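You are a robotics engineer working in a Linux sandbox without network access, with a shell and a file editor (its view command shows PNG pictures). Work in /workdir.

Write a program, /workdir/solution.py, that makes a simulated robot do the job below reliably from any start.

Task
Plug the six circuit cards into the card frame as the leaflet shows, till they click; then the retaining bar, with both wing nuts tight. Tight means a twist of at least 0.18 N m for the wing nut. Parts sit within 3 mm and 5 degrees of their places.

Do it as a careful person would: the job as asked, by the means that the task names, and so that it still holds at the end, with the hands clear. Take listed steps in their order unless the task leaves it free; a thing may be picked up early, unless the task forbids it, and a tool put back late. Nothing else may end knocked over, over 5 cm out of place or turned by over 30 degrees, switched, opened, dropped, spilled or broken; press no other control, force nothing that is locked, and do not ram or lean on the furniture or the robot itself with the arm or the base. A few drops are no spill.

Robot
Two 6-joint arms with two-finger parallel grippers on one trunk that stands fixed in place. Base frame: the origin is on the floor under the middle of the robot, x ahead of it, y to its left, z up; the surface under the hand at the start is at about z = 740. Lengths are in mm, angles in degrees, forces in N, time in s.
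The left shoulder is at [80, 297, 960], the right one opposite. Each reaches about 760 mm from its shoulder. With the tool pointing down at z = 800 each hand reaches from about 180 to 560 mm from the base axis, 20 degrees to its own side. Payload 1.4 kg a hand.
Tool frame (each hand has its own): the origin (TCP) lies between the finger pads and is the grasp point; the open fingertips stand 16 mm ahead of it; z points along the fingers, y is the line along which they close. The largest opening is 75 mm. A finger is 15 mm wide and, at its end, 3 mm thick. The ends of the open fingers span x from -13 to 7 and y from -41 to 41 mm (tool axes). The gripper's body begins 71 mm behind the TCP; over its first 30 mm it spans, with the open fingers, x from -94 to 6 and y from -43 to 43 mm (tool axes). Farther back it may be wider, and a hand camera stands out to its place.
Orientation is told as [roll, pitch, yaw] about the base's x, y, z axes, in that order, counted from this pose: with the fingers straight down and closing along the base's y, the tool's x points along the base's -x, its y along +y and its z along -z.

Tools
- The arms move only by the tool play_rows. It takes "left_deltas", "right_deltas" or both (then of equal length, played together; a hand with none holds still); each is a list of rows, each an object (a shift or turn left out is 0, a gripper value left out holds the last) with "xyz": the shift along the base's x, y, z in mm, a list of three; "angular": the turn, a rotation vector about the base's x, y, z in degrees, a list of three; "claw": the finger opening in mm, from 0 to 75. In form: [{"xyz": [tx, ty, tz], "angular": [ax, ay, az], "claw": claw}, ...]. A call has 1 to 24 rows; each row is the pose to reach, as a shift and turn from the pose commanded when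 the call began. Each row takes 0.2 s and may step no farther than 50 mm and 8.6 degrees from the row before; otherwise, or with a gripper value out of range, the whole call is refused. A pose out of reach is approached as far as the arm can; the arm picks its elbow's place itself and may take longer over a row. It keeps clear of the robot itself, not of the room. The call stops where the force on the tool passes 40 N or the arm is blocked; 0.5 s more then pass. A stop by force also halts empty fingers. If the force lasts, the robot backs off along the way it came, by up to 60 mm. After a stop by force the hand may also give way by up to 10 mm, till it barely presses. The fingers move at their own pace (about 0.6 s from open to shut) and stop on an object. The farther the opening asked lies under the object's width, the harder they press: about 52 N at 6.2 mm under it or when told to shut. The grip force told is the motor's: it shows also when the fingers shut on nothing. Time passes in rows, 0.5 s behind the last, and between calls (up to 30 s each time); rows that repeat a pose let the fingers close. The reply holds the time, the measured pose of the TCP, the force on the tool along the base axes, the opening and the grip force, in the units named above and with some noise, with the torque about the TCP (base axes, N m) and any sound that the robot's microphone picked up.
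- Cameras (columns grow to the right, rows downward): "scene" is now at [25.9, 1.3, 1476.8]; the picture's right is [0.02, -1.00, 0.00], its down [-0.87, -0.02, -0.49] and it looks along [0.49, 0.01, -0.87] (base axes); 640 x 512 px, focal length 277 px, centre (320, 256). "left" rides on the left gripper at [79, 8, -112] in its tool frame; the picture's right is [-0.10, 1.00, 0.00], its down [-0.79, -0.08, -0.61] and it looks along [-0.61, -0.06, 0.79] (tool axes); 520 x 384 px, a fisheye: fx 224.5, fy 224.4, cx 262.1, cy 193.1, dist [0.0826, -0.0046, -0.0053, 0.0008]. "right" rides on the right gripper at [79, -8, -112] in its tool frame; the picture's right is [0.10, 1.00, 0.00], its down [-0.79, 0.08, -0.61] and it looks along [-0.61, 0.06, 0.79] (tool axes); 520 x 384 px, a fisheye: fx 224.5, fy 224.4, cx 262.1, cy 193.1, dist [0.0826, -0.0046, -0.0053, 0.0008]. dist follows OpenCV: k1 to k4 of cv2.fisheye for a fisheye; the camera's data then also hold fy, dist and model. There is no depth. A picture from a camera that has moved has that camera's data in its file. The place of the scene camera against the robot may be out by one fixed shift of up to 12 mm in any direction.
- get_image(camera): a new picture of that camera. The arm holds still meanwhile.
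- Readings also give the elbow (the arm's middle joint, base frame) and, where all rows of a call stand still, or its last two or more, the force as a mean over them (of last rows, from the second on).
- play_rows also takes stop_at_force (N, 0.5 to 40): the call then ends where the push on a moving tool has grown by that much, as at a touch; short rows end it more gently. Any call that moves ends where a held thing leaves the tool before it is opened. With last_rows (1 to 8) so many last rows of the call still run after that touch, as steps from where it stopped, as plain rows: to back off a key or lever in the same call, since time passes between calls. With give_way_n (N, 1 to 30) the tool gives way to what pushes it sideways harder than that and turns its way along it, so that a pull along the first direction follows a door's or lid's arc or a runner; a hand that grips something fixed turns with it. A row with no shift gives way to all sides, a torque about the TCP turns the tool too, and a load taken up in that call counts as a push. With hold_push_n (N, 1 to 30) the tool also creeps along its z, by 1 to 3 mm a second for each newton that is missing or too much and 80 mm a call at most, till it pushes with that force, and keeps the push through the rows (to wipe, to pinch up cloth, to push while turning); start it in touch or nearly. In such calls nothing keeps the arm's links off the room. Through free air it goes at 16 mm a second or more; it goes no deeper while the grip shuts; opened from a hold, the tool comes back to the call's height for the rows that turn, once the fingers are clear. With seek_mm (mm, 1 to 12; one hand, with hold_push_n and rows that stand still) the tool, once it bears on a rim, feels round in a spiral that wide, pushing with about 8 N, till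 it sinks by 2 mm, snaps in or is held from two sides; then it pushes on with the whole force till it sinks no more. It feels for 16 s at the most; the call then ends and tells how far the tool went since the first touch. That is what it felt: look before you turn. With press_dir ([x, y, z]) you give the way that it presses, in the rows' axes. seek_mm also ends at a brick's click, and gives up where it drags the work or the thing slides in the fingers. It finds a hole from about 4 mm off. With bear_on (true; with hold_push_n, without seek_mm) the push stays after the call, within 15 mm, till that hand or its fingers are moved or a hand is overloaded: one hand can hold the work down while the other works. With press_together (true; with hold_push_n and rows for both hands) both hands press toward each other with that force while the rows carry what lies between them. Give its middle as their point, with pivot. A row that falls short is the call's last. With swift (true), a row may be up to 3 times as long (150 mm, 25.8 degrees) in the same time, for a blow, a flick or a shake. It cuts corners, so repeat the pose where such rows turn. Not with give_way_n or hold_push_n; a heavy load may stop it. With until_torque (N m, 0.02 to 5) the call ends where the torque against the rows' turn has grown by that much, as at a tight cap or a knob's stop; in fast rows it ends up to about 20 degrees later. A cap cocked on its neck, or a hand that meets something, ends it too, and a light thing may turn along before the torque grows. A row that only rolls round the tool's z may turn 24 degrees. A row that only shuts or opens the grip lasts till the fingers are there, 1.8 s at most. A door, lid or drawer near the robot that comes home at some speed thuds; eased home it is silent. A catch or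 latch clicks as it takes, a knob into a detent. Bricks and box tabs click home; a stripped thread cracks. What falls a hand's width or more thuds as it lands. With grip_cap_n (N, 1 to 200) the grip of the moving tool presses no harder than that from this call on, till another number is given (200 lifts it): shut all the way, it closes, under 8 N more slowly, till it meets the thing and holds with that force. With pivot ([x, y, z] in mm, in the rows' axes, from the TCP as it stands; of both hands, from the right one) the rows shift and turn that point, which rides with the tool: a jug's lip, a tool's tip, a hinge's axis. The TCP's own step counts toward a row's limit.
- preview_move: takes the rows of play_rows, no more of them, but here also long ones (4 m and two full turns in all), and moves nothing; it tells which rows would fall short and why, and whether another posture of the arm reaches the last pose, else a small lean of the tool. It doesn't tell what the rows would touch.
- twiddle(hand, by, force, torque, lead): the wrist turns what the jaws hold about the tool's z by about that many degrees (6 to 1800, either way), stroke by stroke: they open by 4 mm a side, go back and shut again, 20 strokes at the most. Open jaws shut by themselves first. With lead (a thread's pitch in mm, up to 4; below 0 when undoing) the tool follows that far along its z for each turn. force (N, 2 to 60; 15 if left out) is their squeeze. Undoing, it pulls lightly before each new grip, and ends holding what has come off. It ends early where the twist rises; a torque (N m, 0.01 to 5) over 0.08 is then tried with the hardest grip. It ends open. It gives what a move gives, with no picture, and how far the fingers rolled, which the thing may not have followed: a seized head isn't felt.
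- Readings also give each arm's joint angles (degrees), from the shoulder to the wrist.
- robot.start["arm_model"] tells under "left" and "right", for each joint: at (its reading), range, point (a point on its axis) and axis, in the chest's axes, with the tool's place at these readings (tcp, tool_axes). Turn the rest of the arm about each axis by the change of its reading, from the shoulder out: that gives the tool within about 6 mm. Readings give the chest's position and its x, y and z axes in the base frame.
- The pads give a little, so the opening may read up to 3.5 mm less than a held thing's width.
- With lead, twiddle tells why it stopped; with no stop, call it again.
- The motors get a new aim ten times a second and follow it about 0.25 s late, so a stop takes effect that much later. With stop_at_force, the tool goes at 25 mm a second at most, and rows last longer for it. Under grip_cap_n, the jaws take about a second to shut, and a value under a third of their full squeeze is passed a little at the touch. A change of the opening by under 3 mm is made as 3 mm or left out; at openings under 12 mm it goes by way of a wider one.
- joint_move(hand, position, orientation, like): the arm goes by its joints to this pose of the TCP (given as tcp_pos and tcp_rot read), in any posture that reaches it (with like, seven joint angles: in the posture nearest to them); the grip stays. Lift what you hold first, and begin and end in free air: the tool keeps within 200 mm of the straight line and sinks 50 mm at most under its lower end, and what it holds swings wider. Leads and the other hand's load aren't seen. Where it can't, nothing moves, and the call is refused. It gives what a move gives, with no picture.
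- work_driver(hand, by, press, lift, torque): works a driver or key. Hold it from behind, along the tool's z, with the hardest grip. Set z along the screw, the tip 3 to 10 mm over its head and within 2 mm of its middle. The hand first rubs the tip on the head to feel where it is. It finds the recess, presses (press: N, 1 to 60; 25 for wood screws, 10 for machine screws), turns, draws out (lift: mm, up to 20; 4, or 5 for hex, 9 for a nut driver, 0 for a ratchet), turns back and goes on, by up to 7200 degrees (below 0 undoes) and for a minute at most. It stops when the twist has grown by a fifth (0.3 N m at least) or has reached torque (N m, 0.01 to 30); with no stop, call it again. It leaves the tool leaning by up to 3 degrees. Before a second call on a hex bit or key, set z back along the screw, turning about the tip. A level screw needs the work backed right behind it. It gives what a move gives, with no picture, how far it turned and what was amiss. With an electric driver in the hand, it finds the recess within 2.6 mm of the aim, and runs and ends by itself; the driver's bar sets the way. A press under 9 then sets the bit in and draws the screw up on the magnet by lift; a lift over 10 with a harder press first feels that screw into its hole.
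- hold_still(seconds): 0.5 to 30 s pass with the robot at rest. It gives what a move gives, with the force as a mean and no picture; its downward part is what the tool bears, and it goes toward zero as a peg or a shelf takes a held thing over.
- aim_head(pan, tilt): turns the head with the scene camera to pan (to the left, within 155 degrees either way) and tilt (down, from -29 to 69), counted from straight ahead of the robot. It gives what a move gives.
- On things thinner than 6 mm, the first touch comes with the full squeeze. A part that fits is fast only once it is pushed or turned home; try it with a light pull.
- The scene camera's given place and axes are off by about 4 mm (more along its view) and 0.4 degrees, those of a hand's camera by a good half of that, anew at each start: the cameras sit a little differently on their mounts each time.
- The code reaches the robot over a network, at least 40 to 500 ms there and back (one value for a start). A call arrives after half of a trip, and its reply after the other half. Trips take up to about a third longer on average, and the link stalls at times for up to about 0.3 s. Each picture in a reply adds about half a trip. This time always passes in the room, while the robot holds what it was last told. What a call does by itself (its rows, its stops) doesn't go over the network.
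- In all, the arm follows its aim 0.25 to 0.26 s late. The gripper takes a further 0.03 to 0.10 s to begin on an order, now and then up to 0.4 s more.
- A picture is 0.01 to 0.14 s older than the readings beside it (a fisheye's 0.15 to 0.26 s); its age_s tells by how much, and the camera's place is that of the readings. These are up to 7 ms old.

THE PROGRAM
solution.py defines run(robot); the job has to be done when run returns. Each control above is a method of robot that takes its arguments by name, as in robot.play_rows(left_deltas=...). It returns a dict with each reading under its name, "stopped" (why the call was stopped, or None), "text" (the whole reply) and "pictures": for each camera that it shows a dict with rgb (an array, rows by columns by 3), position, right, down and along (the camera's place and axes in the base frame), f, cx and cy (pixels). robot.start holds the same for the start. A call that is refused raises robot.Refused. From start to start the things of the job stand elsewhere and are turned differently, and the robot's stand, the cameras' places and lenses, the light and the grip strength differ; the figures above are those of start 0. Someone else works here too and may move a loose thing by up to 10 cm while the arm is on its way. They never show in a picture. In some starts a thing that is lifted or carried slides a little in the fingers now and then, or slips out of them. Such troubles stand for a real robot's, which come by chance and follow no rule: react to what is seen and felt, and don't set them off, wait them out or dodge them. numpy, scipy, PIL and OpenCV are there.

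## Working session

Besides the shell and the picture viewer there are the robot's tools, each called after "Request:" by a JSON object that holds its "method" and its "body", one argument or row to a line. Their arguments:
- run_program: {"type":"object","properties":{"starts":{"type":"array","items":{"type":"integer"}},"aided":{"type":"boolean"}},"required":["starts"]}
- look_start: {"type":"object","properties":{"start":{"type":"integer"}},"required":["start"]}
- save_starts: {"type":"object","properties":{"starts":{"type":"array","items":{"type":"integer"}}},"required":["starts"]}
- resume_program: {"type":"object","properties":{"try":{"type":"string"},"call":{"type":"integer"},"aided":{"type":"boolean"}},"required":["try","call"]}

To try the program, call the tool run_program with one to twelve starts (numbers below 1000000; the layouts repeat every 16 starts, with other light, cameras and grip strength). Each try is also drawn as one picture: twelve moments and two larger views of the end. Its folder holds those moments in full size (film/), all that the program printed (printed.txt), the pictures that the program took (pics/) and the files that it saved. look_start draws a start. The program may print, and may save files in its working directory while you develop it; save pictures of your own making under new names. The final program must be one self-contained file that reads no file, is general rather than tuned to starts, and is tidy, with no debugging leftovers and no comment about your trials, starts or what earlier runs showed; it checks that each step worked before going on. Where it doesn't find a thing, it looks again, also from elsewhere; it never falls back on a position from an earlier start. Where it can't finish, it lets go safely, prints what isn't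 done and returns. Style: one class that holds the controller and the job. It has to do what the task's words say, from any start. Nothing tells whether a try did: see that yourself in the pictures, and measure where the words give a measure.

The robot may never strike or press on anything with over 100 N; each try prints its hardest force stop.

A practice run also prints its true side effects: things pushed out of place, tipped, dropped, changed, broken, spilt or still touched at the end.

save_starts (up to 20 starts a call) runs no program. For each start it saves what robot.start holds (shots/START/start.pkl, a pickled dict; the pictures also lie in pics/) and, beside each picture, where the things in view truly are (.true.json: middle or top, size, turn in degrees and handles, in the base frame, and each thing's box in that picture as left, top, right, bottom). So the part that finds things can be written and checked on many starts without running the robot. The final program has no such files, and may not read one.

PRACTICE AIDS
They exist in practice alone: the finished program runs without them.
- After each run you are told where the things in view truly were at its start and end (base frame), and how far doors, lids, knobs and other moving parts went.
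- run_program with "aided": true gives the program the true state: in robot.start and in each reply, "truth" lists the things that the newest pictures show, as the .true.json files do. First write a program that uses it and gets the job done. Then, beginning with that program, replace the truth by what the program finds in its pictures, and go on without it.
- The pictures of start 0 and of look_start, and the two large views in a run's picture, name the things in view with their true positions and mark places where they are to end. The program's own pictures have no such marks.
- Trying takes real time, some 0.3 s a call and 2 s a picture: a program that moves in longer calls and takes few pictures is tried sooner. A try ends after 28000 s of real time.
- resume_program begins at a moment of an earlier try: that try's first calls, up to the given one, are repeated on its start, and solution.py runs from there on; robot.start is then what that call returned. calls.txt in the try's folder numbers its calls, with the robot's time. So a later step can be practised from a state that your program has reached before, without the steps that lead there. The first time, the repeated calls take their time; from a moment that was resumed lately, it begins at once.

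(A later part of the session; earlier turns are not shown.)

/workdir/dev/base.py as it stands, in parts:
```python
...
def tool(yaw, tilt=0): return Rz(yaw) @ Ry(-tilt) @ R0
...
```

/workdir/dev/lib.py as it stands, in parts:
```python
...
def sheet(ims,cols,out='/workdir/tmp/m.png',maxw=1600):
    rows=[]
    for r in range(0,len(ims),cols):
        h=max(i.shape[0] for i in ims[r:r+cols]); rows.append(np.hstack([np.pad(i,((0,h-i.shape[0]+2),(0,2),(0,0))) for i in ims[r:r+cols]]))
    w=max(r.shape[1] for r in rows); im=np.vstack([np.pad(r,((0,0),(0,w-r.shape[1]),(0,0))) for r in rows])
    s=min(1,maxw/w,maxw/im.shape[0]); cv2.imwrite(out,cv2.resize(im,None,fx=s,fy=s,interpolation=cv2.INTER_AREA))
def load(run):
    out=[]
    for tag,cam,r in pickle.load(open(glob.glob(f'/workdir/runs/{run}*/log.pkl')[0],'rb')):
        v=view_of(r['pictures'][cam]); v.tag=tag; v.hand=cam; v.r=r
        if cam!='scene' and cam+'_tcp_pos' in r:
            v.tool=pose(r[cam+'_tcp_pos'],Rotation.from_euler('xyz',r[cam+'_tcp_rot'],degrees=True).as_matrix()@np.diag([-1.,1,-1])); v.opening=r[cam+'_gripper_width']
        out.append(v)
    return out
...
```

```bash
cd /workdir; cat dev/lib.py dev/mont.py dev/f2.py dev/f3.py
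```

```text
import numpy as np, cv2, pickle, glob, json, time
from types import SimpleNamespace as Bag
from numpy.linalg import norm
from scipy.spatial.transform import Rotation
np.set_printoptions(precision=2, suppress=True, linewidth=200)
for _f in sorted(glob.glob('/workdir/src/[0-4]*.py')): exec(open(_f).read())
def overlay(view, items, sc=3, crop=None, g=0.8):
    im=(255*(np.clip(view.raw,0,255)/255.)**g).astype(np.uint8)[...,::-1].copy()
    im[view.free<0.5]//=2
    H,W=im.shape[:2]
    im=cv2.resize(im,None,fx=sc,fy=sc,interpolation=cv2.INTER_CUBIC); allp=[]
    for k,(model,seen) in enumerate(items):
        idx,px,n=visible_edges(view,model,seen); allp.append(px)
        for p in (px+0.5)*sc-0.5:
            cv2.circle(im,tuple(np.round(p*8).astype(int)),6,[(255,255,0),(255,0,255),(0,255,255)][k%3],-1,cv2.LINE_AA,3)
    if crop is None:
        a=np.vstack(allp); lo=np.maximum(a.min(0)-8,0).astype(int); hi=np.minimum(a.max(0)+8,[W,H]).astype(int); crop=(*lo,*hi)
    im=im[int(crop[1]*sc):int(crop[3]*sc),int(crop[0]*sc):int(crop[2]*sc)]
    return im[::-1,::-1].copy() if view.dist is not None else im
def sheet(ims,cols,out='/workdir/tmp/m.png',maxw=1600):
    rows=[]
    for r in range(0,len(ims),cols):
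        h=max(i.shape[0] for i in ims[r:r+cols]); rows.append(np.hstack([np.pad(i,((0,h-i.shape[0]+2),(0,2),(0,0))) for i in ims[r:r+cols]]))
    w=max(r.shape[1] for r in rows); im=np.vstack([np.pad(r,((0,0),(0,w-r.shape[1]),(0,0))) for r in rows])
    s=min(1,maxw/w,maxw/im.shape[0]); cv2.imwrite(out,cv2.resize(im,None,fx=s,fy=s,interpolation=cv2.INTER_AREA))
def load(run):
    out=[]
    for tag,cam,r in pickle.load(open(glob.glob(f'/workdir/runs/{run}*/log.pkl')[0],'rb')):
        v=view_of(r['pictures'][cam]); v.tag=tag; v.hand=cam; v.r=r
        if cam!='scene' and cam+'_tcp_pos' in r:
            v.tool=pose(r[cam+'_tcp_pos'],Rotation.from_euler('xyz',r[cam+'_tcp_rot'],degrees=True).as_matrix()@np.diag([-1.,1,-1])); v.opening=r[cam+'_gripper_width']
        out.append(v)
    return out
def bundle(build, P, free, shots, spans=(5,3,3,2,2), spacing=2.0, spread=(15,15,15,4,4,4), verbose=True):
    """shots: Bag(views=[(view,to_cam)], pose, arg). Schur-eliminated shape fit."""
    P=dict(P)
    for span in spans:
        cache={}
        def mods(arg):
            if arg not in cache:
                M=model_of(build(P,*arg),spacing); D=[]
                for k in free:
                    for eps in (1e-3,-1e-3,1e-5):
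                        M2=model_of(build({**P,k:P[k]+eps},*arg),spacing)
                        if M2.points.shape==M.points.shape: break
                    D.append((M2.points-M.points)/eps if M2.points.shape==M.points.shape else 0*M.points)
                cache[arg]=(M,np.stack(D,-1))
            return cache[arg]
        H=np.eye(len(free))*0.3; g=np.zeros(len(free)); qs=[]; rs=[]
        for s in shots:
            args=getattr(s,'args',None) or [getattr(s,'arg',())]*len(s.views)
            sp=np.array(getattr(s,'spread',spread),float)
            for it in range(3):
                Js=[];Ks=[];ms=[];ws=[];tw=0
                for (v,tc),arg in zip(s.views,args):
                    M,D=mods(arg); e=edge_evidence(v,M,tc@s.pose,span)
                    if e is None: continue
                    J,m,w=edge_terms(v,e,tc@s.pose,max(0.4*span,0.7)); Js.append(J);ms.append(m);ws.append(w);Ks.append(np.einsum('nd,ndk->nk',J[:,:3],D[e.index])); tw+=e.weight.sum()
                J,K,m,w=map(np.concatenate,(Js,Ks,ms,ws))
                A=(J.T*w)@J+np.diag(sp**-2.); b=(J.T*w)@m
                if hasattr(s,'prior'): b=b-np.diag(sp**-2.)@step_of(inv(s.prior)@s.pose)
                s.A,s.B,s.b=A,(J.T*w)@K,b
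                if it<2: s.pose=s.pose@nudge(np.linalg.solve(A,b))
            H+=(K.T*w)@K-s.B.T@np.linalg.solve(A,s.B); g+=(K.T*w)@m-s.B.T@np.linalg.solve(A,b)
            s.quality=w.sum()/tw; qs.append(s.quality); rs.append(np.sqrt((w*m*m).sum()/w.sum()))
        d=np.linalg.solve(H,g)
        for s in shots: s.pose=s.pose@nudge(np.linalg.solve(s.A,s.b-s.B@d))
        for k,x in zip(free,d): P[k]=P[k]+x
        if verbose: print(span,'q %.3f rms %.3f'%(np.mean(qs),np.mean(rs)),'step %.2f'%np.abs(d).max())
    print({k:round(float(x),2) for k,x in P.items()})
    return P
def start_views(i):
    s=pickle.load(open(f'/workdir/shots/{i}/start.pkl','rb')); out={}
    for cam,p in s['pictures'].items():
        v=view_of(p); v.hand=cam; v.r=s; out[cam]=v
        if cam!='scene': v.tool=pose(s[cam+'_tcp_pos'],Rotation.from_euler('xyz',s[cam+'_tcp_rot'],degrees=True).as_matrix()@np.diag([-1.,1,-1])); v.opening=s[cam+'_gripper_width']
    return out
def truth(i):
    T={}
    for c in ['scene','left','right']:
        for t in json.load(open(f'/workdir/shots/{i}/pics/000_{c}.true.json'))['things']: T[(t['name'],tuple(t['centre']))]=t
    return list(T.values())
def calib(v):
    M=model_of([blind(box((-400,300),(-400,400),(150,151),'mat'))]+finger_solids(v.hand,v.opening),1.5)
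    w=Bag(**vars(v)); w.free=v.free.copy(); w.free[245:]=0
    f=fit_edges([(w,inv(v.pose)@v.tool)],M,np.eye(4),[2.3,2.3,2.3,.25,.25,.25])
    return inv(f.pose)@inv(v.tool)@v.pose
def prep(V,start):
    mounts={h:calib(start_views(start)[h]) for h in('left','right')}
    for v in V:
        if v.hand!='scene':
            v.mount=mounts[v.hand]; v.pose=v.tool@v.mount; hide_gripper(v,v.hand,v.opening,v.mount)
    return V
import cv2, numpy as np, sys
def mont(files, out, cols=2, sc=2.0, rot=True, crop=None):
    ims=[]
    for f in files:
        im=cv2.imread(f) if isinstance(f,str) else f
        if crop: im=im[crop[1]:crop[3],crop[0]:crop[2]]
        if rot: im=im[::-1,::-1]
        im=cv2.resize(im,None,fx=sc,fy=sc,interpolation=cv2.INTER_CUBIC)
        if isinstance(f,str): cv2.putText(im,f.split('/')[-1][:-4],(5,18),0,0.6,(0,255,255),1)
        ims.append(im)
    h=max(i.shape[0] for i in ims); w=max(i.shape[1] for i in ims)
    ims=[np.pad(i,((0,h-i.shape[0]),(0,w-i.shape[1]),(0,0))) for i in ims]
    while len(ims)%cols: ims.append(np.zeros_like(ims[0]))
    cv2.imwrite(out,np.vstack([np.hstack(ims[r:r+cols]) for r in range(0,len(ims),cols)]))
if __name__=='__main__':
    import argparse,glob
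    a=argparse.ArgumentParser(); a.add_argument('dir'); a.add_argument('ids',nargs='+'); a.add_argument('-c',type=int,default=2); a.add_argument('-s',type=float,default=1.5); a.add_argument('-o',default='tmp/m.png'); a.add_argument('-n',action='store_true'); a.add_argument('--crop',type=int,nargs=4)
    a=a.parse_args()
    d=glob.glob(f'runs/{a.dir}*')[0]
    mont([sorted(glob.glob(f'{d}/pics/{int(i):03d}_*.png'))[0] for i in a.ids],a.o,a.c,a.s,not a.n,a.crop)
def cr(run,i,x0,y0,w,h,s,g=1.0):
    import glob
    im=cv2.imread(glob.glob(f'runs/{run}*/pics/{i:03d}_*.png')[0])[::-1,::-1]
    im=(255*(im/255.)**g).astype(np.uint8)
    return cv2.resize(im[y0:y0+h,x0:x0+w],None,fx=s,fy=s,interpolation=cv2.INTER_CUBIC)
exec(open('dev/lib.py').read())
P=dict(L=128,yf=-62,yb=62,h=25,px=106,py=55,ph=27,pitch=36,x0=0,cw=4.5,ch=37,gw=4.3,gi=35,go=43,gh=75,sx=118,pr=5.7,ps=110,s0=-34,s1=14,sw=1.3,gs=1.2,gf=70,gt=3.6,wi=38.5,wf=68,wt=42,wh=73,top=127,sr=2.4,tr=1.4,cz=125,z0=0,pz0=2,pz1=23,pL=125)
def frame(P):
    P=Bag(**P)
    S=[blind(box((-150,150),(-85,85),(-1,0),'mat')),box((-P.L,P.L),(P.yf,P.yb),(P.z0,P.h),'plate'),box((-P.pL,P.pL),(P.yf-0.8,P.yf),(P.pz0,P.pz1),'panel'),box((-P.px,P.px),(-P.py,P.py),(P.h,P.ph),'board')]
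    rect=lambda xs,ys,z:[(xs[i],ys[j],z) for i,j in ((0,0),(1,0),(1,1),(0,1))]
    for i in range(6):
        x=(i-2.5)*P.pitch+P.x0
        S+=[box((x-P.cw,x+P.cw),(-P.gi,P.gi),(P.ph,P.ch),'socket'),box((x-P.sw,x+P.sw),(P.s0,P.s1),(P.ch-.1,P.ch+.02),'hole')]
        for s in(-1,1):
            S.append(box((x-P.gw,x+P.gw),(s*P.gi,s*P.go),(P.ph,P.gf),'guide'))
            for t in (-1,1): S.append(loft(rect((x+t*P.gs,x+t*P.gw),(s*P.gi,s*P.go),P.gf),rect((x+t*P.gt,x+t*P.gw),(s*P.gi,s*P.go),P.gh),'guide'))
            S.append(loft(rect((x-P.gw+.3,x+P.gw-.3),(s*P.wi,s*P.go),P.gf),rect((x-P.gw+.3,x+P.gw-.3),(s*P.wt,s*P.go),P.wh),'guide'))
    for s in(-1,1):
        S+=[loft(ring(s*P.sx,0,P.h,P.pr,6),ring(s*P.sx,0,P.ps,P.pr,6),'steel'),rod(s*P.sx,0,(P.ps,P.cz),P.sr,'steel'),rod(s*P.sx,0,(P.cz,P.top),P.sr,'steel',P.tr)]
    return S
if __name__=='__main__':
    V=prep(load('004'),0); M=model_of(frame(P)); G=flat(412,32,740,-55); shots=[]
    for i,v in enumerate(V[:-1]):
        res=match(v,v.pose,M,G,30,150,30,[-4,-2,0,2],2.5)
        f=fit_edges([(v,inv(v.pose))],M,res[0][1] if res[0][0]>.5 else G@nudge([2,4,0,0,0,-2]),[10]*3+[3]*3)
        if f.quality>.55 and f.count>500: shots.append(Bag(views=[(v,inv(v.pose))],pose=f.pose,i=i))
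    print([s.i for s in shots])
    P=bundle(frame,P,[k for k in P if k not in('L','z0','gs')],shots,spans=(5,4,4,3,3,3,2,2,2,2),spacing=2.5)
    for s in shots: print(s.i,s.views[0][0].hand,'%.2f'%s.quality,step_of(inv(G)@s.pose))
    pickle.dump((P,[(s.i,s.pose) for s in shots]),open('tmp/f2.pkl','wb'))
    M=model_of(frame(P),1.5); S={s.i:s for s in shots}
    sheet([overlay(V[i],[(M,inv(V[i].pose)@S[i].pose)],sc) for i,sc in ((18,3.5),(19,3.5)) if i in S],1)
exec(open('dev/f2.py').read().split("if __name__")[0])
P,S=pickle.load(open('tmp/f2.pkl','rb'))
k=36/P['pitch']; dz=127-P['top']*k
for n in P:
    P[n]*=k
    if n in 'h ph ch gh ps gf wh top cz pz1'.split(): P[n]+=dz
P.update(z0=4,pz0=4.5,sr=2.4,tr=1.4,cz=125,x0=0,gs=1.2,pL=126.5,pz1=26.5)
V=prep(load('004'),0); G=flat(412,32,740,-55)
shots=[Bag(views=[(V[i],inv(V[i].pose))],pose=p@pose((0,0,1.7)),i=i) for i,p in S]
P=bundle(frame,P,[k for k in P if k not in('pitch','top','gs','sr','tr','cz','x0','wf','pL')],shots,spans=(4,3,3,2,2,2,2),spacing=2.5,verbose=False)
data=[(V[s.i].hand,V[s.i].tool,V[s.i].mount,inv(V[s.i].pose)@s.pose) for s in shots]
pickle.dump(data,open('tmp/f3.pkl','wb'))
```

```bash
cd /workdir; cat dev/kin.py dev/base.py dev/e4.py; cat dev/k1.py; grep -n "short" runs/008_*/printed.txt | head -5 | cut -c1-900
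```

```text
import numpy as np
from scipy.spatial.transform import Rotation as Rot
def Rz(a):
    a=np.radians(a);c,s=np.cos(a),np.sin(a);return np.array([[c,-s,0],[s,c,0],[0,0,1.]])
def Ry(a):
    a=np.radians(a);c,s=np.cos(a),np.sin(a);return np.array([[c,0,s],[0,1,0],[-s,0,c]])
def Rx(a):
    a=np.radians(a);c,s=np.cos(a),np.sin(a);return np.array([[1,0,0],[0,c,-s],[0,s,c]])
R0=np.diag([-1.,1,-1])
SG={'left':1,'right':-1}
LO=np.array([-148,-88,2,-88,2,-118.]);HI=np.array([173,118,175,88,178,118.])
def fk(h,q):
    s=SG[h]; q1,q2,q4,q5,q6,q7=q
    R=Rz(-s*q1); p=np.array([60,300.*s,960])+R@[20,0,0]
    R=R@Ry(q2); p=p+R@[0,0,264]
    R=R@Ry(q4-90); p=p+R@[245,0,60]
    R=R@Ry(q5-90); p=p+R@[0,0,-74]
    R=R@Rx(s*(q6-90))@Rz(s*q7); p=p+R@[-44,0,-166.3]
    return p,R@R0
def ik(h,p,R):
    s=SG[h]; W=p-R@[44,0,166.3]-np.array([60,300.*s,960])
    az=np.degrees(np.arctan2(W[1],W[0])); M=Rz(-az)@R@R0
    # M = Ry(a) Rx(b) Rz(c)
    b=np.degrees(np.arcsin(np.clip(-M[1,2],-1,1))); a=np.degrees(np.arctan2(M[0,2],M[2,2])); c=np.degrees(np.arctan2(M[1,0],M[1,1]))
    r=np.hypot(W[0],W[1])-20+74*np.sin(np.radians(a)); z=W[2]+74*np.cos(np.radians(a))
    L1,L2=264,np.hypot(245,60); d=np.hypot(r,z)
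    ce=(d*d-L1*L1-L2*L2)/(2*L1*L2)
    if abs(ce)>1: return None
    e=np.degrees(np.arccos(ce))
    q2=np.degrees(np.arctan2(r,z)-np.arctan2(L2*np.sin(np.radians(e)),L1+L2*ce))
    q4=e+np.degrees(np.arctan2(60,245))
    return np.array([-s*az,q2,q4,a+180-q2-q4,s*b+90,s*c])
def margin(h,p,R):
    q=ik(h,np.array(p,float),R)
    if q is None: return -99
    return min((q-LO).min(),(HI-q).min(),(q[2]-13.8)/2)
def jac(h,q):
    p,R=fk(h,q); J=np.zeros((6,6))
    for i in range(6):
        d=np.zeros(6); d[i]=0.01; p2,R2=fk(h,q+d)
        J[:3,i]=(p2-p)/1000/np.radians(0.01); J[3:,i]=Rot.from_matrix(R2@R.T).as_rotvec()/np.radians(0.01)
    return J
KP=np.array([80,80,80,10,10,10.])
def loaded(h,p,R,F,T=(0,0,0)):
    q=ik(h,np.array(p,float),R); return fk(h,q+np.degrees(jac(h,q).T@np.r_[F,T]/KP))
import cv2, pickle, time
def rpy2R(rpy): return Rot.from_euler('xyz', rpy, degrees=True).as_matrix() @ R0
def R2rpy(R): return Rot.from_matrix(R @ R0).as_euler('xyz', degrees=True)
def rv2R(v): return Rot.from_rotvec(np.asarray(v, float), degrees=True).as_matrix()
def R2rv(R): return Rot.from_matrix(R).as_rotvec(degrees=True)
def tool(yaw, tilt=0): return Rz(yaw) @ Ry(-tilt) @ R0
np.set_printoptions(precision=2, suppress=True, linewidth=200)
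class Base:
    def __init__(s, robot):
        s.r = robot; s.last = robot.start; s.log = []; s.truth = robot.start.get('truth')
        s.cmd = {h: [np.array(s.last[h+'_tcp_pos'], float), rpy2R(s.last[h+'_tcp_rot'])] for h in ('left','right')}
    def pose(s, h): return np.array(s.last[h+'_tcp_pos'], float), rpy2R(s.last[h+'_tcp_rot'])
    def call(s, name, **k):
        r = getattr(s.r, name)(**k); s.last = {**s.last, **r}; return r
    def play(s, h, poses, claw=None, hold=0, **k):
        while poses:
            p0, Ra = s.cmd[h]; part, poses = poses[:24-hold], poses[24-hold:]
            rows = [dict(xyz=list(p-p0), angular=list(R2rv(R@Ra.T))) for p, R in part]
            if claw is not None: rows[0]['claw'] = claw
            if not poses: rows += [dict(rows[-1]) for _ in range(hold)]
            r = s.call('play_rows', **{h+'_deltas': rows}, **k)
            if r['stopped']:
                print('STOP', r['stopped']); s.cmd[h] = list(s.pose(h)); return r
            s.cmd[h] = list(part[-1])
        return r
    def move(s, h, p, R=None, step=35, astep=7, **k):
        p0, Ra = s.cmd[h]; p = np.array(p, float); R = Ra if R is None else R
        rv = R2rv(R @ Ra.T); n = max(1, int(np.ceil(max(np.linalg.norm(p-p0)/step, np.linalg.norm(rv)/astep))))
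        return s.play(h, [(p0+(p-p0)*t, rv2R(rv*t)@Ra) for t in np.arange(1,n+1)/n], **k)
    def jmove(s, h, p, R, **k):
        p = np.array(p, float)
        if margin(h,p,R) < 1: print('UNREACHABLE', p, R2rpy(R), ik(h,p,R)); return None
        qa, qb = ik(h,*s.cmd[h]), ik(h,p,R)
        for n in range(1,200):
            P = [fk(h, qa+(qb-qa)*t) for t in np.arange(n+1)/n]
            if all(np.linalg.norm(a[0]-b[0])<35 and np.linalg.norm(R2rv(a[1]@b[1].T))<7.5 for a,b in zip(P,P[1:])): break
        return s.play(h, P[1:], **k)
    def snap(s, cam, tag=''):
        r = s.call('get_image', camera=cam); s.truth = r.get('truth')
        s.log.append((tag, cam, dict(s.last))); return r['pictures'][cam]
    def show(s, h, tag=''):
        r = s.last; p,R = s.pose(h)
        print(tag, 't', r['time'], 'p', p, 'err', p-s.cmd[h][0], R2rv(R@s.cmd[h][1].T), 'F', r[h+'_contact_force'], 'T', r[h+'_torque'], 'w', r[h+'_gripper_width'], r[h+'_grasp_force'])
    def thing(s, name): return [t for t in s.r.start['truth'] if name in t['name']]
    def save(s): pickle.dump(s.log, open('log.pkl','wb'))
def run(robot):
    b = Base(robot)
    b.jmove('right', [280,-400,980], tool(0))
    def go(h, p, yaw, tilt, tag, **k):
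        if b.jmove(h, p, tool(yaw,tilt), hold=3, **k):
            b.show(h, tag); b.snap(h, tag)
    h='left'
    c=np.array(b.thing('blue')[0]['centre']); Y=b.thing('blue')[0]['yaw']+90
    def at(x,y,z): q=c+Rz(Y)@[x,y,0]; q[2]=z; return q
    go(h, at(60,50,900), Y, 0, 'cards')
    go(h, at(60,50,880), Y-45, 10, 'cards')
    go(h, at(60,40,880), Y+45, 10, 'cards')
    go(h, at(0,10,870), Y+90, 30, 'cards')
    go(h, at(0,100,870), Y-90, 30, 'cards')
    go(h, at(0,-2,900), Y, 0, 'over', claw=30)
    b.move(h, at(0,-2,826), step=12, hold=2); b.show(h); b.snap(h,'at')
    b.move(h, at(0,-2,826), claw=0, hold=5); b.show(h,'grip'); b.snap(h,'grip')
    b.move(h, at(0,-2,900), step=12, hold=2); b.show(h); b.snap(h,'held')
    go(h, [280,110,960], -30, 0, 'held')
    go(h, [400,0,970], -30, 10, 'held')
    go(h, [330,0,950], -90, 0, 'held')
    # other hand looks at the card
    go('right', [330,-110,960], 90, 45, 'card')
    go('right', [350,-90,980], 80, 50, 'card')
    go(h, [330,0,950], 0, 0, 'held')
    b.snap('right','card')
    go('right', [330,-70,940], 90, 60, 'card')
    go(h, [330,20,950], -160, 0, 'held')
    b.snap('right','card')
    go('right', [300,-300,960], 0, 0, 'away')
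    h='right'
    for w in (60,45,30,15,0,75):
        go(h, [430,-262,830], 0, 0, f'finger {w}', claw=w)
    n=np.array(b.thing('nut')[1]['centre'])
    for yaw,tilt,d in ((0,35,60),(60,35,60),(-60,35,60),(100,25,60),(-100,25,60),(0,10,20),(0,45,90)):
        go(h, n+Rz(yaw)@[d,0,0]+[0,0,55 if tilt<40 else 75], yaw, tilt, 'nut')
    go(h, [400,-212,830], 0, 0, 'bar')
    go(h, [400,-212,830], 80, 20, 'bar')
    go(h, [330,-190,830], 60, 35, 'bar')
    go(h, [330,-230,830], -80, 35, 'bar')
    go(h, [330,-170,820], 0, 20, 'bar')
    go(h, [540,-212,820], 0, 30, 'bar')
    b.save()
exec(open('dev/lib.py').read())
from scipy.optimize import least_squares
data=pickle.load(open('tmp/f3.pkl','rb'))
def grav(h,q):
    # gravity torque (N m) about each joint, rough masses
    def U(q):
        s=SIDE[h]; T=arm_pose(h,q); R=rot_y(q[1]); e=R@[0,0,264]; w=e+R@rot_y(q[2]-90)@[245,0,60]
        return 9.81e-3*(1.4*e[2]/2+1.0*(e[2]+w[2])/2+0.45*w[2]+0.95*(carry(T,(-35,0,-110))[2]))
    return np.array([(U(q+.01*a)-U(q))/np.radians(.01) for a in np.eye(6)])
for mode in (0,1,2):
    def res(x):
        G=flat(412+x[0],32+x[1],740,-55+x[2]); out=[]
        for h,tool,mount,seen in data:
            o=3+(h=='right')*6; q=arm_joints(h,tool)
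            dq=x[o:o+6]-(mode>0)*x[15:21]*grav(h,q)
            o=21+(h=='right')*6
            T=arm_pose(h,q+dq)@nudge(x[o:o+6]*(mode>1)); true=G@inv(seen)@inv(mount)
            e=np.r_[T[:3,3]-true[:3,3],vec_of(T[:3,:3]@true[:3,:3].T)]; out.append(e*[1,1,1,4,4,4])
        return np.r_[np.ravel(out),x[:3]/[3,3,1],x[3:15]/5,x[15:21]/2,x[21:]/np.tile([2,2,2,.5,.5,.5],2)]
    r=least_squares(res,np.zeros(33)); E=r.fun[:6*len(data)].reshape(-1,6)/[1,1,1,4,4,4]
    print(mode,r.x[:3],'L',r.x[3:9],'R',r.x[9:15],'sag',r.x[15:21],r.x[21:],'\n rms',E.std(0))
for d,e in zip(data,E): print(d[0],arm_joints(d[0],d[1]).round(),np.linalg.solve(arm_jacobian(d[0],arm_joints(d[0],d[1])),e),e)
runs/008_start15/printed.txt:10:left hand out of reach, approached as far as the arm can: row 3 (row 3: joint 4 at its end (1 is at the shoulder); short by 16.0 mm and 1.0 degrees)
runs/008_start15/printed.txt:24:{'stopped': None, 'text': 'left hand would fall short: row 1 (row 1: joint 4 at its end (1 is at the shoulder); short by 298.0 mm and 0.0 degrees; no clear posture reaches the last pose from here)', 'left hand would fall short': 'row 1 (row 1: joint 4 at its end (1 is at the shoulder); short by 298.0 mm and 0.0 degrees; no clear posture reaches the last pose from here)', 'truth': [{'name': 'card frame', 'centre': [427.0, 31.0, 804.0], 'size': [256.0, 125.0, 127.0], 'yaw': -70.0, 'tilt': 0, 'foot_top_z': [740.0, 867.0]}, {'name': 'retaining bar', 'centre': [446.0, -214.0, 765.0], 'size': [256.0, 18.0, 7.0], 'yaw': 3.0, 'tilt': 0, 'foot_top_z': [762.0, 769.0]}, {'name': 'yellow circuit card', 'centre': [464.0, 289.0, 789.0], 'size': [15.0, 76.0, 78.0], 'yaw': -91.0, 'tilt': 2, 'foot_top_z': [750.0, 828.0]}, {'name': 'blue circuit card', 'centre': [343.0, 240
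runs/008_start6/printed.txt:10:left hand out of reach, approached as far as the arm can: row 4 (row 4: joint 4 at its end (1 is at the shoulder); short by 27.0 mm and 2.0 degrees)
runs/008_start6/printed.txt:24:{'stopped': None, 'text': 'left hand would fall short: row 1 (row 1: joint 4 at its end (1 is at the shoulder); short by 298.0 mm and 0.0 degrees; no clear posture reaches the last pose from here)', 'left hand would fall short': 'row 1 (row 1: joint 4 at its end (1 is at the shoulder); short by 298.0 mm and 0.0 degrees; no clear posture reaches the last pose from here)', 'truth': [{'name': 'card frame', 'centre': [395.0, 10.0, 804.0], 'size': [256.0, 125.0, 127.0], 'yaw': 162.0, 'tilt': 0, 'foot_top_z': [740.0, 867.0]}, {'name': 'retaining bar', 'centre': [367.0, -281.0, 765.0], 'size': [256.0, 18.0, 7.0], 'yaw': 6.0, 'tilt': 0, 'foot_top_z': [762.0, 769.0]}, {'name': 'yellow circuit card', 'centre': [416.0, 236.0, 789.0], 'size': [15.0, 76.0, 78.0], 'yaw': -92.0, 'tilt': 2, 'foot_top_z': [750.0, 828.0]}, {'name': 'blue circuit card', 'centre': [294.0, 190.
```

View /workdir/start0/pics/000_scene.png

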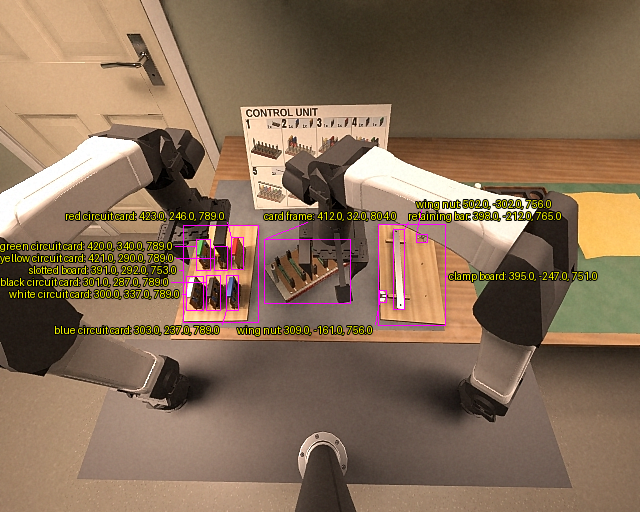

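```bash
cd /workdir; python3 - <<'E'
exec(open('dev/lib.py').read())
V=load('007')
for i,v in enumerate(V): print(i,v.tag,v.hand,v.tool[:3,3],round(v.opening,1))
E
ls runs/007_start0/pics | head -50 | tr '\n' ' '; cat dev/g1.py | head -40; head -20 tmp/truth.txt | cut -c1-220
```

```text
0 cards left [361.4 287.8 902.5] 74.9
1 cards left [361.5 290.7 878.9] 74.9
2 cards left [361.9 277.1 878.3] 74.9
3 cards left [301.5 338.  869.1] 74.9
4 over left [299.3 236.8 900.2] 30.4
5 at left [304.2 233.8 829.2] 30.4
6 grip left [304.  238.8 829.1] 11.2
7 held left [299.7 237.9 895.1] 10.9
8 held left [281.2 110.4 959.2] 10.9
9 held left [400.7   0.6 972. ] 10.9
10 held left [330.6   1.  944.8] 10.9
11 card right [ 331.6 -113.8  958.5] 74.9
12 card right [ 335.2 -111.4  960.2] 74.9
13 held left [328.7  -1.4 944.9] 10.9
14 card right [ 335.  -111.3  960.1] 74.9
15 card right [314.5 -89.4 925.1] 74.9
16 held left [330.6  20.7 946. ] 10.9
17 card right [314.2 -89.5 924.7] 74.9
18 away right [ 283.7 -313.3  937.2] 74.9
19 finger 60 right [ 409.9 -280.3  816.7] 60.1
20 finger 45 right [ 412.2 -280.1  816.2] 45.0
21 finger 30 right [ 412.2 -280.1  816.2] 29.9
22 finger 15 right [ 412.2 -280.1  816.2] 15.1
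23 finger 0 right [ 412.2 -280.   816.2] 0.0
24 finger 75 right [ 412.3 -279.9  816.2] 74.9
25 nut right [ 548.1 -318.8  798.8] 74.9
26 nut right [ 515.1 -270.4  796.2] 74.9
27 nut right [ 513.9 -367.9  787.9] 74.9
28 nut right [ 476.3 -262.3  787.6] 74.9
29 nut right [ 474.1 -374.6  788.4] 74.9
30 nut right [ 504.7 -321.4  795.7] 74.9
31 nut right [ 573.8 -320.   805.9] 74.9
32 bar right [ 384.5 -228.2  808.6] 74.9
33 bar right [ 383.1 -231.9  809.9] 74.9
34 bar right [ 313.2 -208.4  811.1] 74.9
35 bar right [ 311.3 -246.6  810.6] 74.9
36 bar right [ 312.5 -189.3  802.1] 74.9
37 bar right [ 521.6 -227.5  805.3] 74.9
000_left.json 000_left.png 000_right.json 000_right.png 000_scene.json 000_scene.png 004_left.json 004_left.png 006_left.json 006_left.png 009_left.json 009_left.png 012_left.json 012_left.png 014_left.json 014_left.png 017_left.json 017_left.png 019_left.json 019_left.png 021_left.json 021_left.png 024_left.json 024_left.png 026_left.json 026_left.png 029_left.json 029_left.png 031_right.json 031_right.png 034_right.json 034_right.png 036_left.json 036_left.png 037_right.json 037_right.png 040_right.json 040_right.png 044_left.json 044_left.png 045_right.json 045_right.png 047_right.json 047_right.png 050_right.json 050_right.png 052_right.json 052_right.png 054_right.json 054_right.png exec(open('dev/lib.py').read())
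P=dict(n0=4,f0=-3,t0=2,z0=16,i0=0,z1=-6,n1=5,f1=-22,t1=6,za=-43,na=6,fa=-50,ta=22,zb=-57,nb=6,fb=-60,tb=20,ia=1,ib=1.5,g1=0,ga=0,gb=0)
def fingers(P,hand,w):
    P=Bag(**P); S=[blind(box((-400,300),(-400,400),(150,151),'mat'))]
    for s in (-1,1):
        A=(s==1)==(hand=='left')
        secs=[(P.z0,P.n0,P.f0,P.t0,P.i0,P.i0),(P.z1,P.n1,P.f1,P.t1,P.g1,P.g1),(P.za,P.na,P.fa,P.ta,P.ia,P.ga) if A else (P.zb,P.nb,P.fb,P.tb,P.ib,P.gb)]
        R=[[(n,s*(w/2+i),z),(n,s*(w/2+t),z),(f,s*(w/2+t),z),(f,s*(w/2+g),z)] for z,n,f,t,i,g in secs]
        S+=[loft(R[0],R[1],'finger'),loft(R[1],R[2],'finger')]
    return S
V={v.tag:v for v in load('007')}
vs=[V[f'finger {w}'] for w in (75,60,45,30,15,0)]
shots=[Bag(views=[(v,inv(inv(vs[0].tool)@vs[0].pose)) for v in vs],args=[('right',round(v.opening)) for v in vs],pose=np.eye(4),prior=np.eye(4),spread=[2,2,2,.25,.25,.25])]
for i in range(16):
    for h in ('left','right'):
        v=start_views(i)[h]; shots.append(Bag(views=[(v,inv(v.pose)@v.tool)],args=[(h,75)],pose=np.eye(4),prior=np.eye(4),spread=[2,2,2,.25,.25,.25]))
for s in shots:
    for v,_ in s.views: v.free[383-138:]=0
P=bundle(fingers,P,[k for k in P if k not in('z0','f0','i0')],shots,spans=(10,8,6,5,4,3,3,2,2),spacing=1.5)
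E=np.array([step_of(s.pose) for s in shots]); print(E[0],E.mean(0),E.std(0)); print(np.array([s.quality for s in shots]))
ims=[overlay(v,[(model_of(fingers(P,*a),1.5),tc@s.pose)],4) for s,k in ((shots[0],0),(shots[0],4),(shots[1],0),(shots[8],0)) for (v,tc),a in [(s.views[k],s.args[k])]]
sheet(ims,2)
--- 0 [304.6, 250.7, 972.7] [271.5, -16.2, 974.4] [-0.0, -0.0, 960.1] [1.0, 61.0] [2.5900e+01 1.3000e+00 1.4768e+03] 277.1 224.5 224.5
    black circuit  [301.0, 287.0, 789.0] -88.0 2 [750.0, 828.0] 
    blue circuit c [303.0, 237.0, 789.0] -88.0 2 [750.0, 828.0] 
    card frame     [412.0, 32.0, 804.0] -55.0 0 [740.0, 867.0] 
    clamp board    [395.0, -247.0, 751.0] -94.0 0 [740.0, 762.0] 
    green circuit  [420.0, 340.0, 789.0] -88.0 2 [750.0, 828.0] 
    red circuit ca [423.0, 246.0, 789.0] 92.0 2 [750.0, 828.0] 
    retaining bar  [398.0, -212.0, 765.0] -4.0 0 [762.0, 769.0] 
    slotted board  [391.0, 292.0, 753.0] -88.0 0 [740.0, 766.0] 
    white circuit  [300.0, 337.0, 789.0] -88.0 2 [750.0, 828.0] 
    wing nut       [309.0, -161.0, 756.0] 174.0 90 [750.0, 762.0] 
    wing nut       [502.0, -302.0, 756.0] -125.0 90 [750.0, 762.0] 
    yellow circuit [421.0, 290.0, 789.0] -88.0 2 [750.0, 828.0] 
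--- 1 [202.9, 520.5, 971.0] [268.6, -44.9, 974.6] [0.1, 0.1, 959.8] [13.7, 59.9] [  25.3   17.4 1478.2] 244.1 224.5 224.5
    black circuit  [347.0, 312.0, 789.0] -91.0 2 [750.0, 828.0] 
    blue circuit c [347.0, 262.0, 789.0] -91.0 2 [750.0, 828.0] 
    card frame     [443.0, 101.0, 804.0] 168.0 0 [740.0, 867.0] 
    clamp board    [415.0, -202.0, 751.0] -90.0 0 [740.0, 762.0] 
    green circuit  [468.0, 361.0, 789.0] -91.0 2 [750.0, 828.0] 
    red circuit ca [467.0, 266.0, 789.0] 89.0 2 [750.0, 828.0] 
```

```bash
cd /workdir; python3 - <<'E'
exec(open('dev/lib.py').read())
V=load('007')
def c(i,x0,y0,w,h,s,g=.8):
    im=(255*(V[i].raw/255.)**g).astype(np.uint8)[::-1,::-1,::-1]
    return cv2.resize(im[y0:y0+h,x0:x0+w],None,fx=s,fy=s,interpolation=cv2.INTER_CUBIC)
sheet([c(i,0,0,520,384,1.5) for i in (0,1,2,3)],2)
E
```

```text
(no output)
```

View /workdir/tmp/m.png

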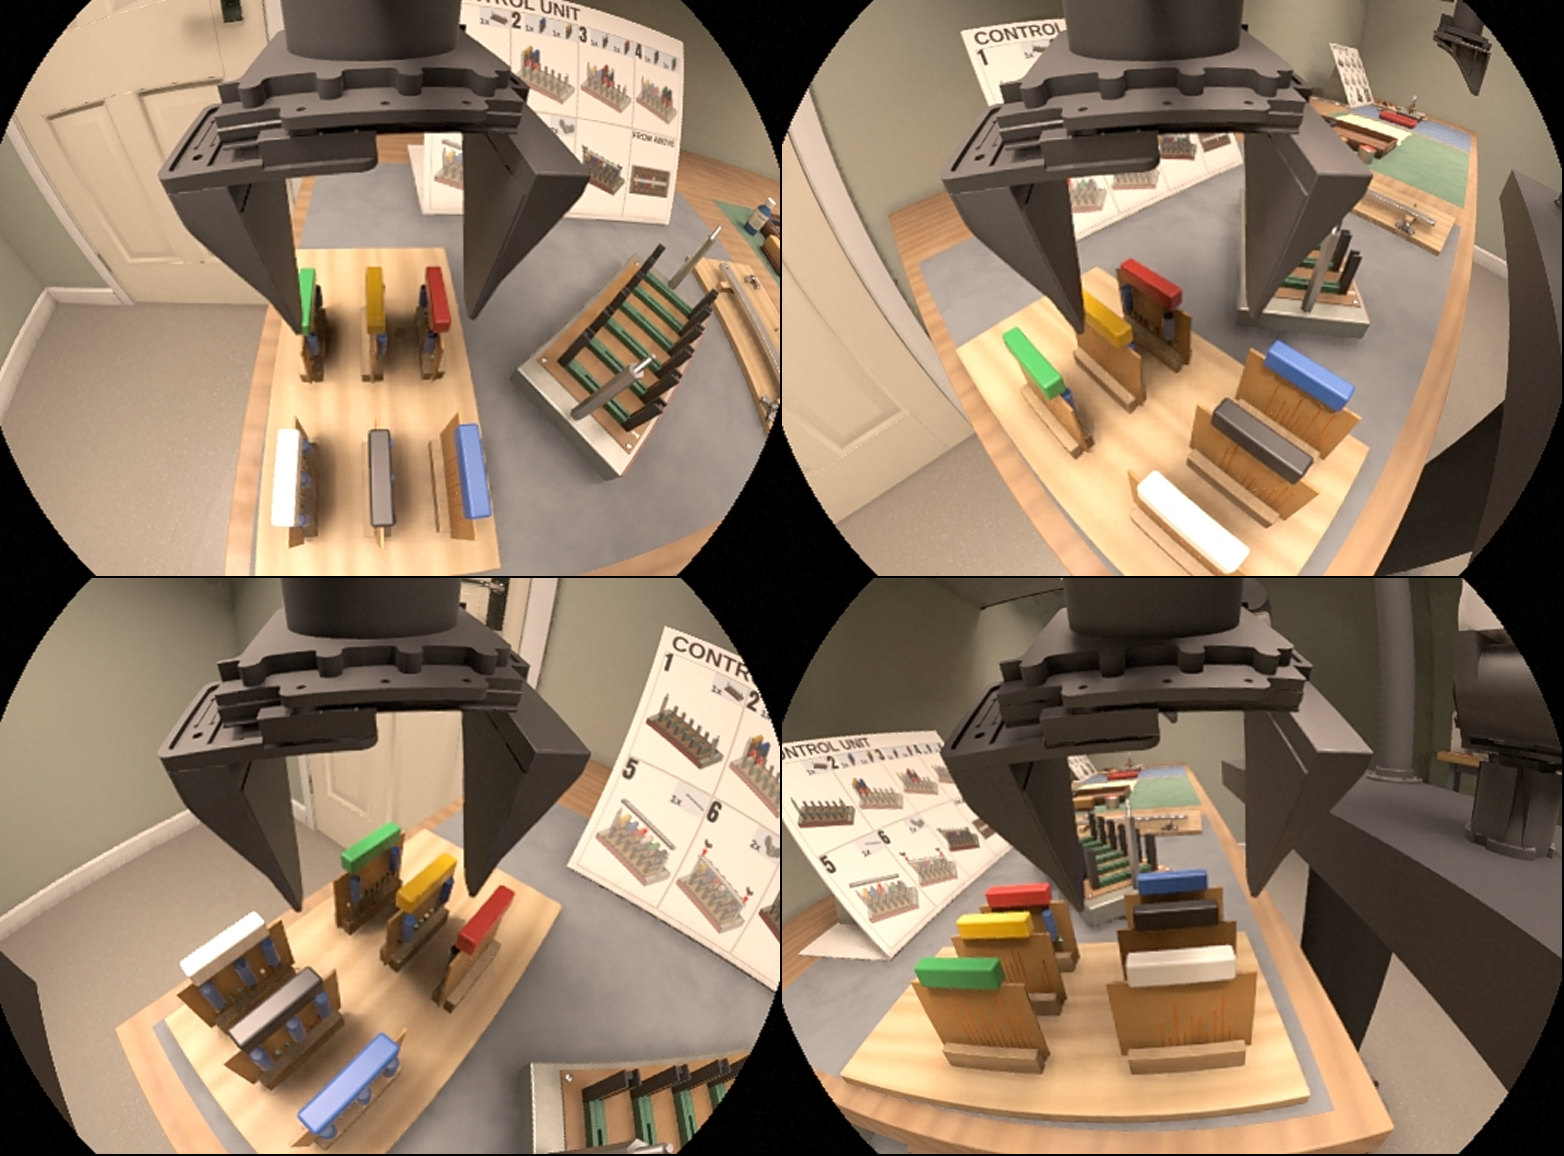

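```bash
cd /workdir; python3 - <<'E'
exec(open('dev/lib.py').read())
V=load('007')
def c(i,x0,y0,w,h,s,g=.7):
    im=(255*(V[i].raw/255.)**g).astype(np.uint8)[::-1,::-1,::-1]
    return cv2.resize(im[y0:y0+h,x0:x0+w],None,fx=s,fy=s,interpolation=cv2.INTER_CUBIC)
sheet([c(i,150,110,220,260,2.3) for i in (11,14,15,17,6,7)],3)
E
```

```text
(no output)
```

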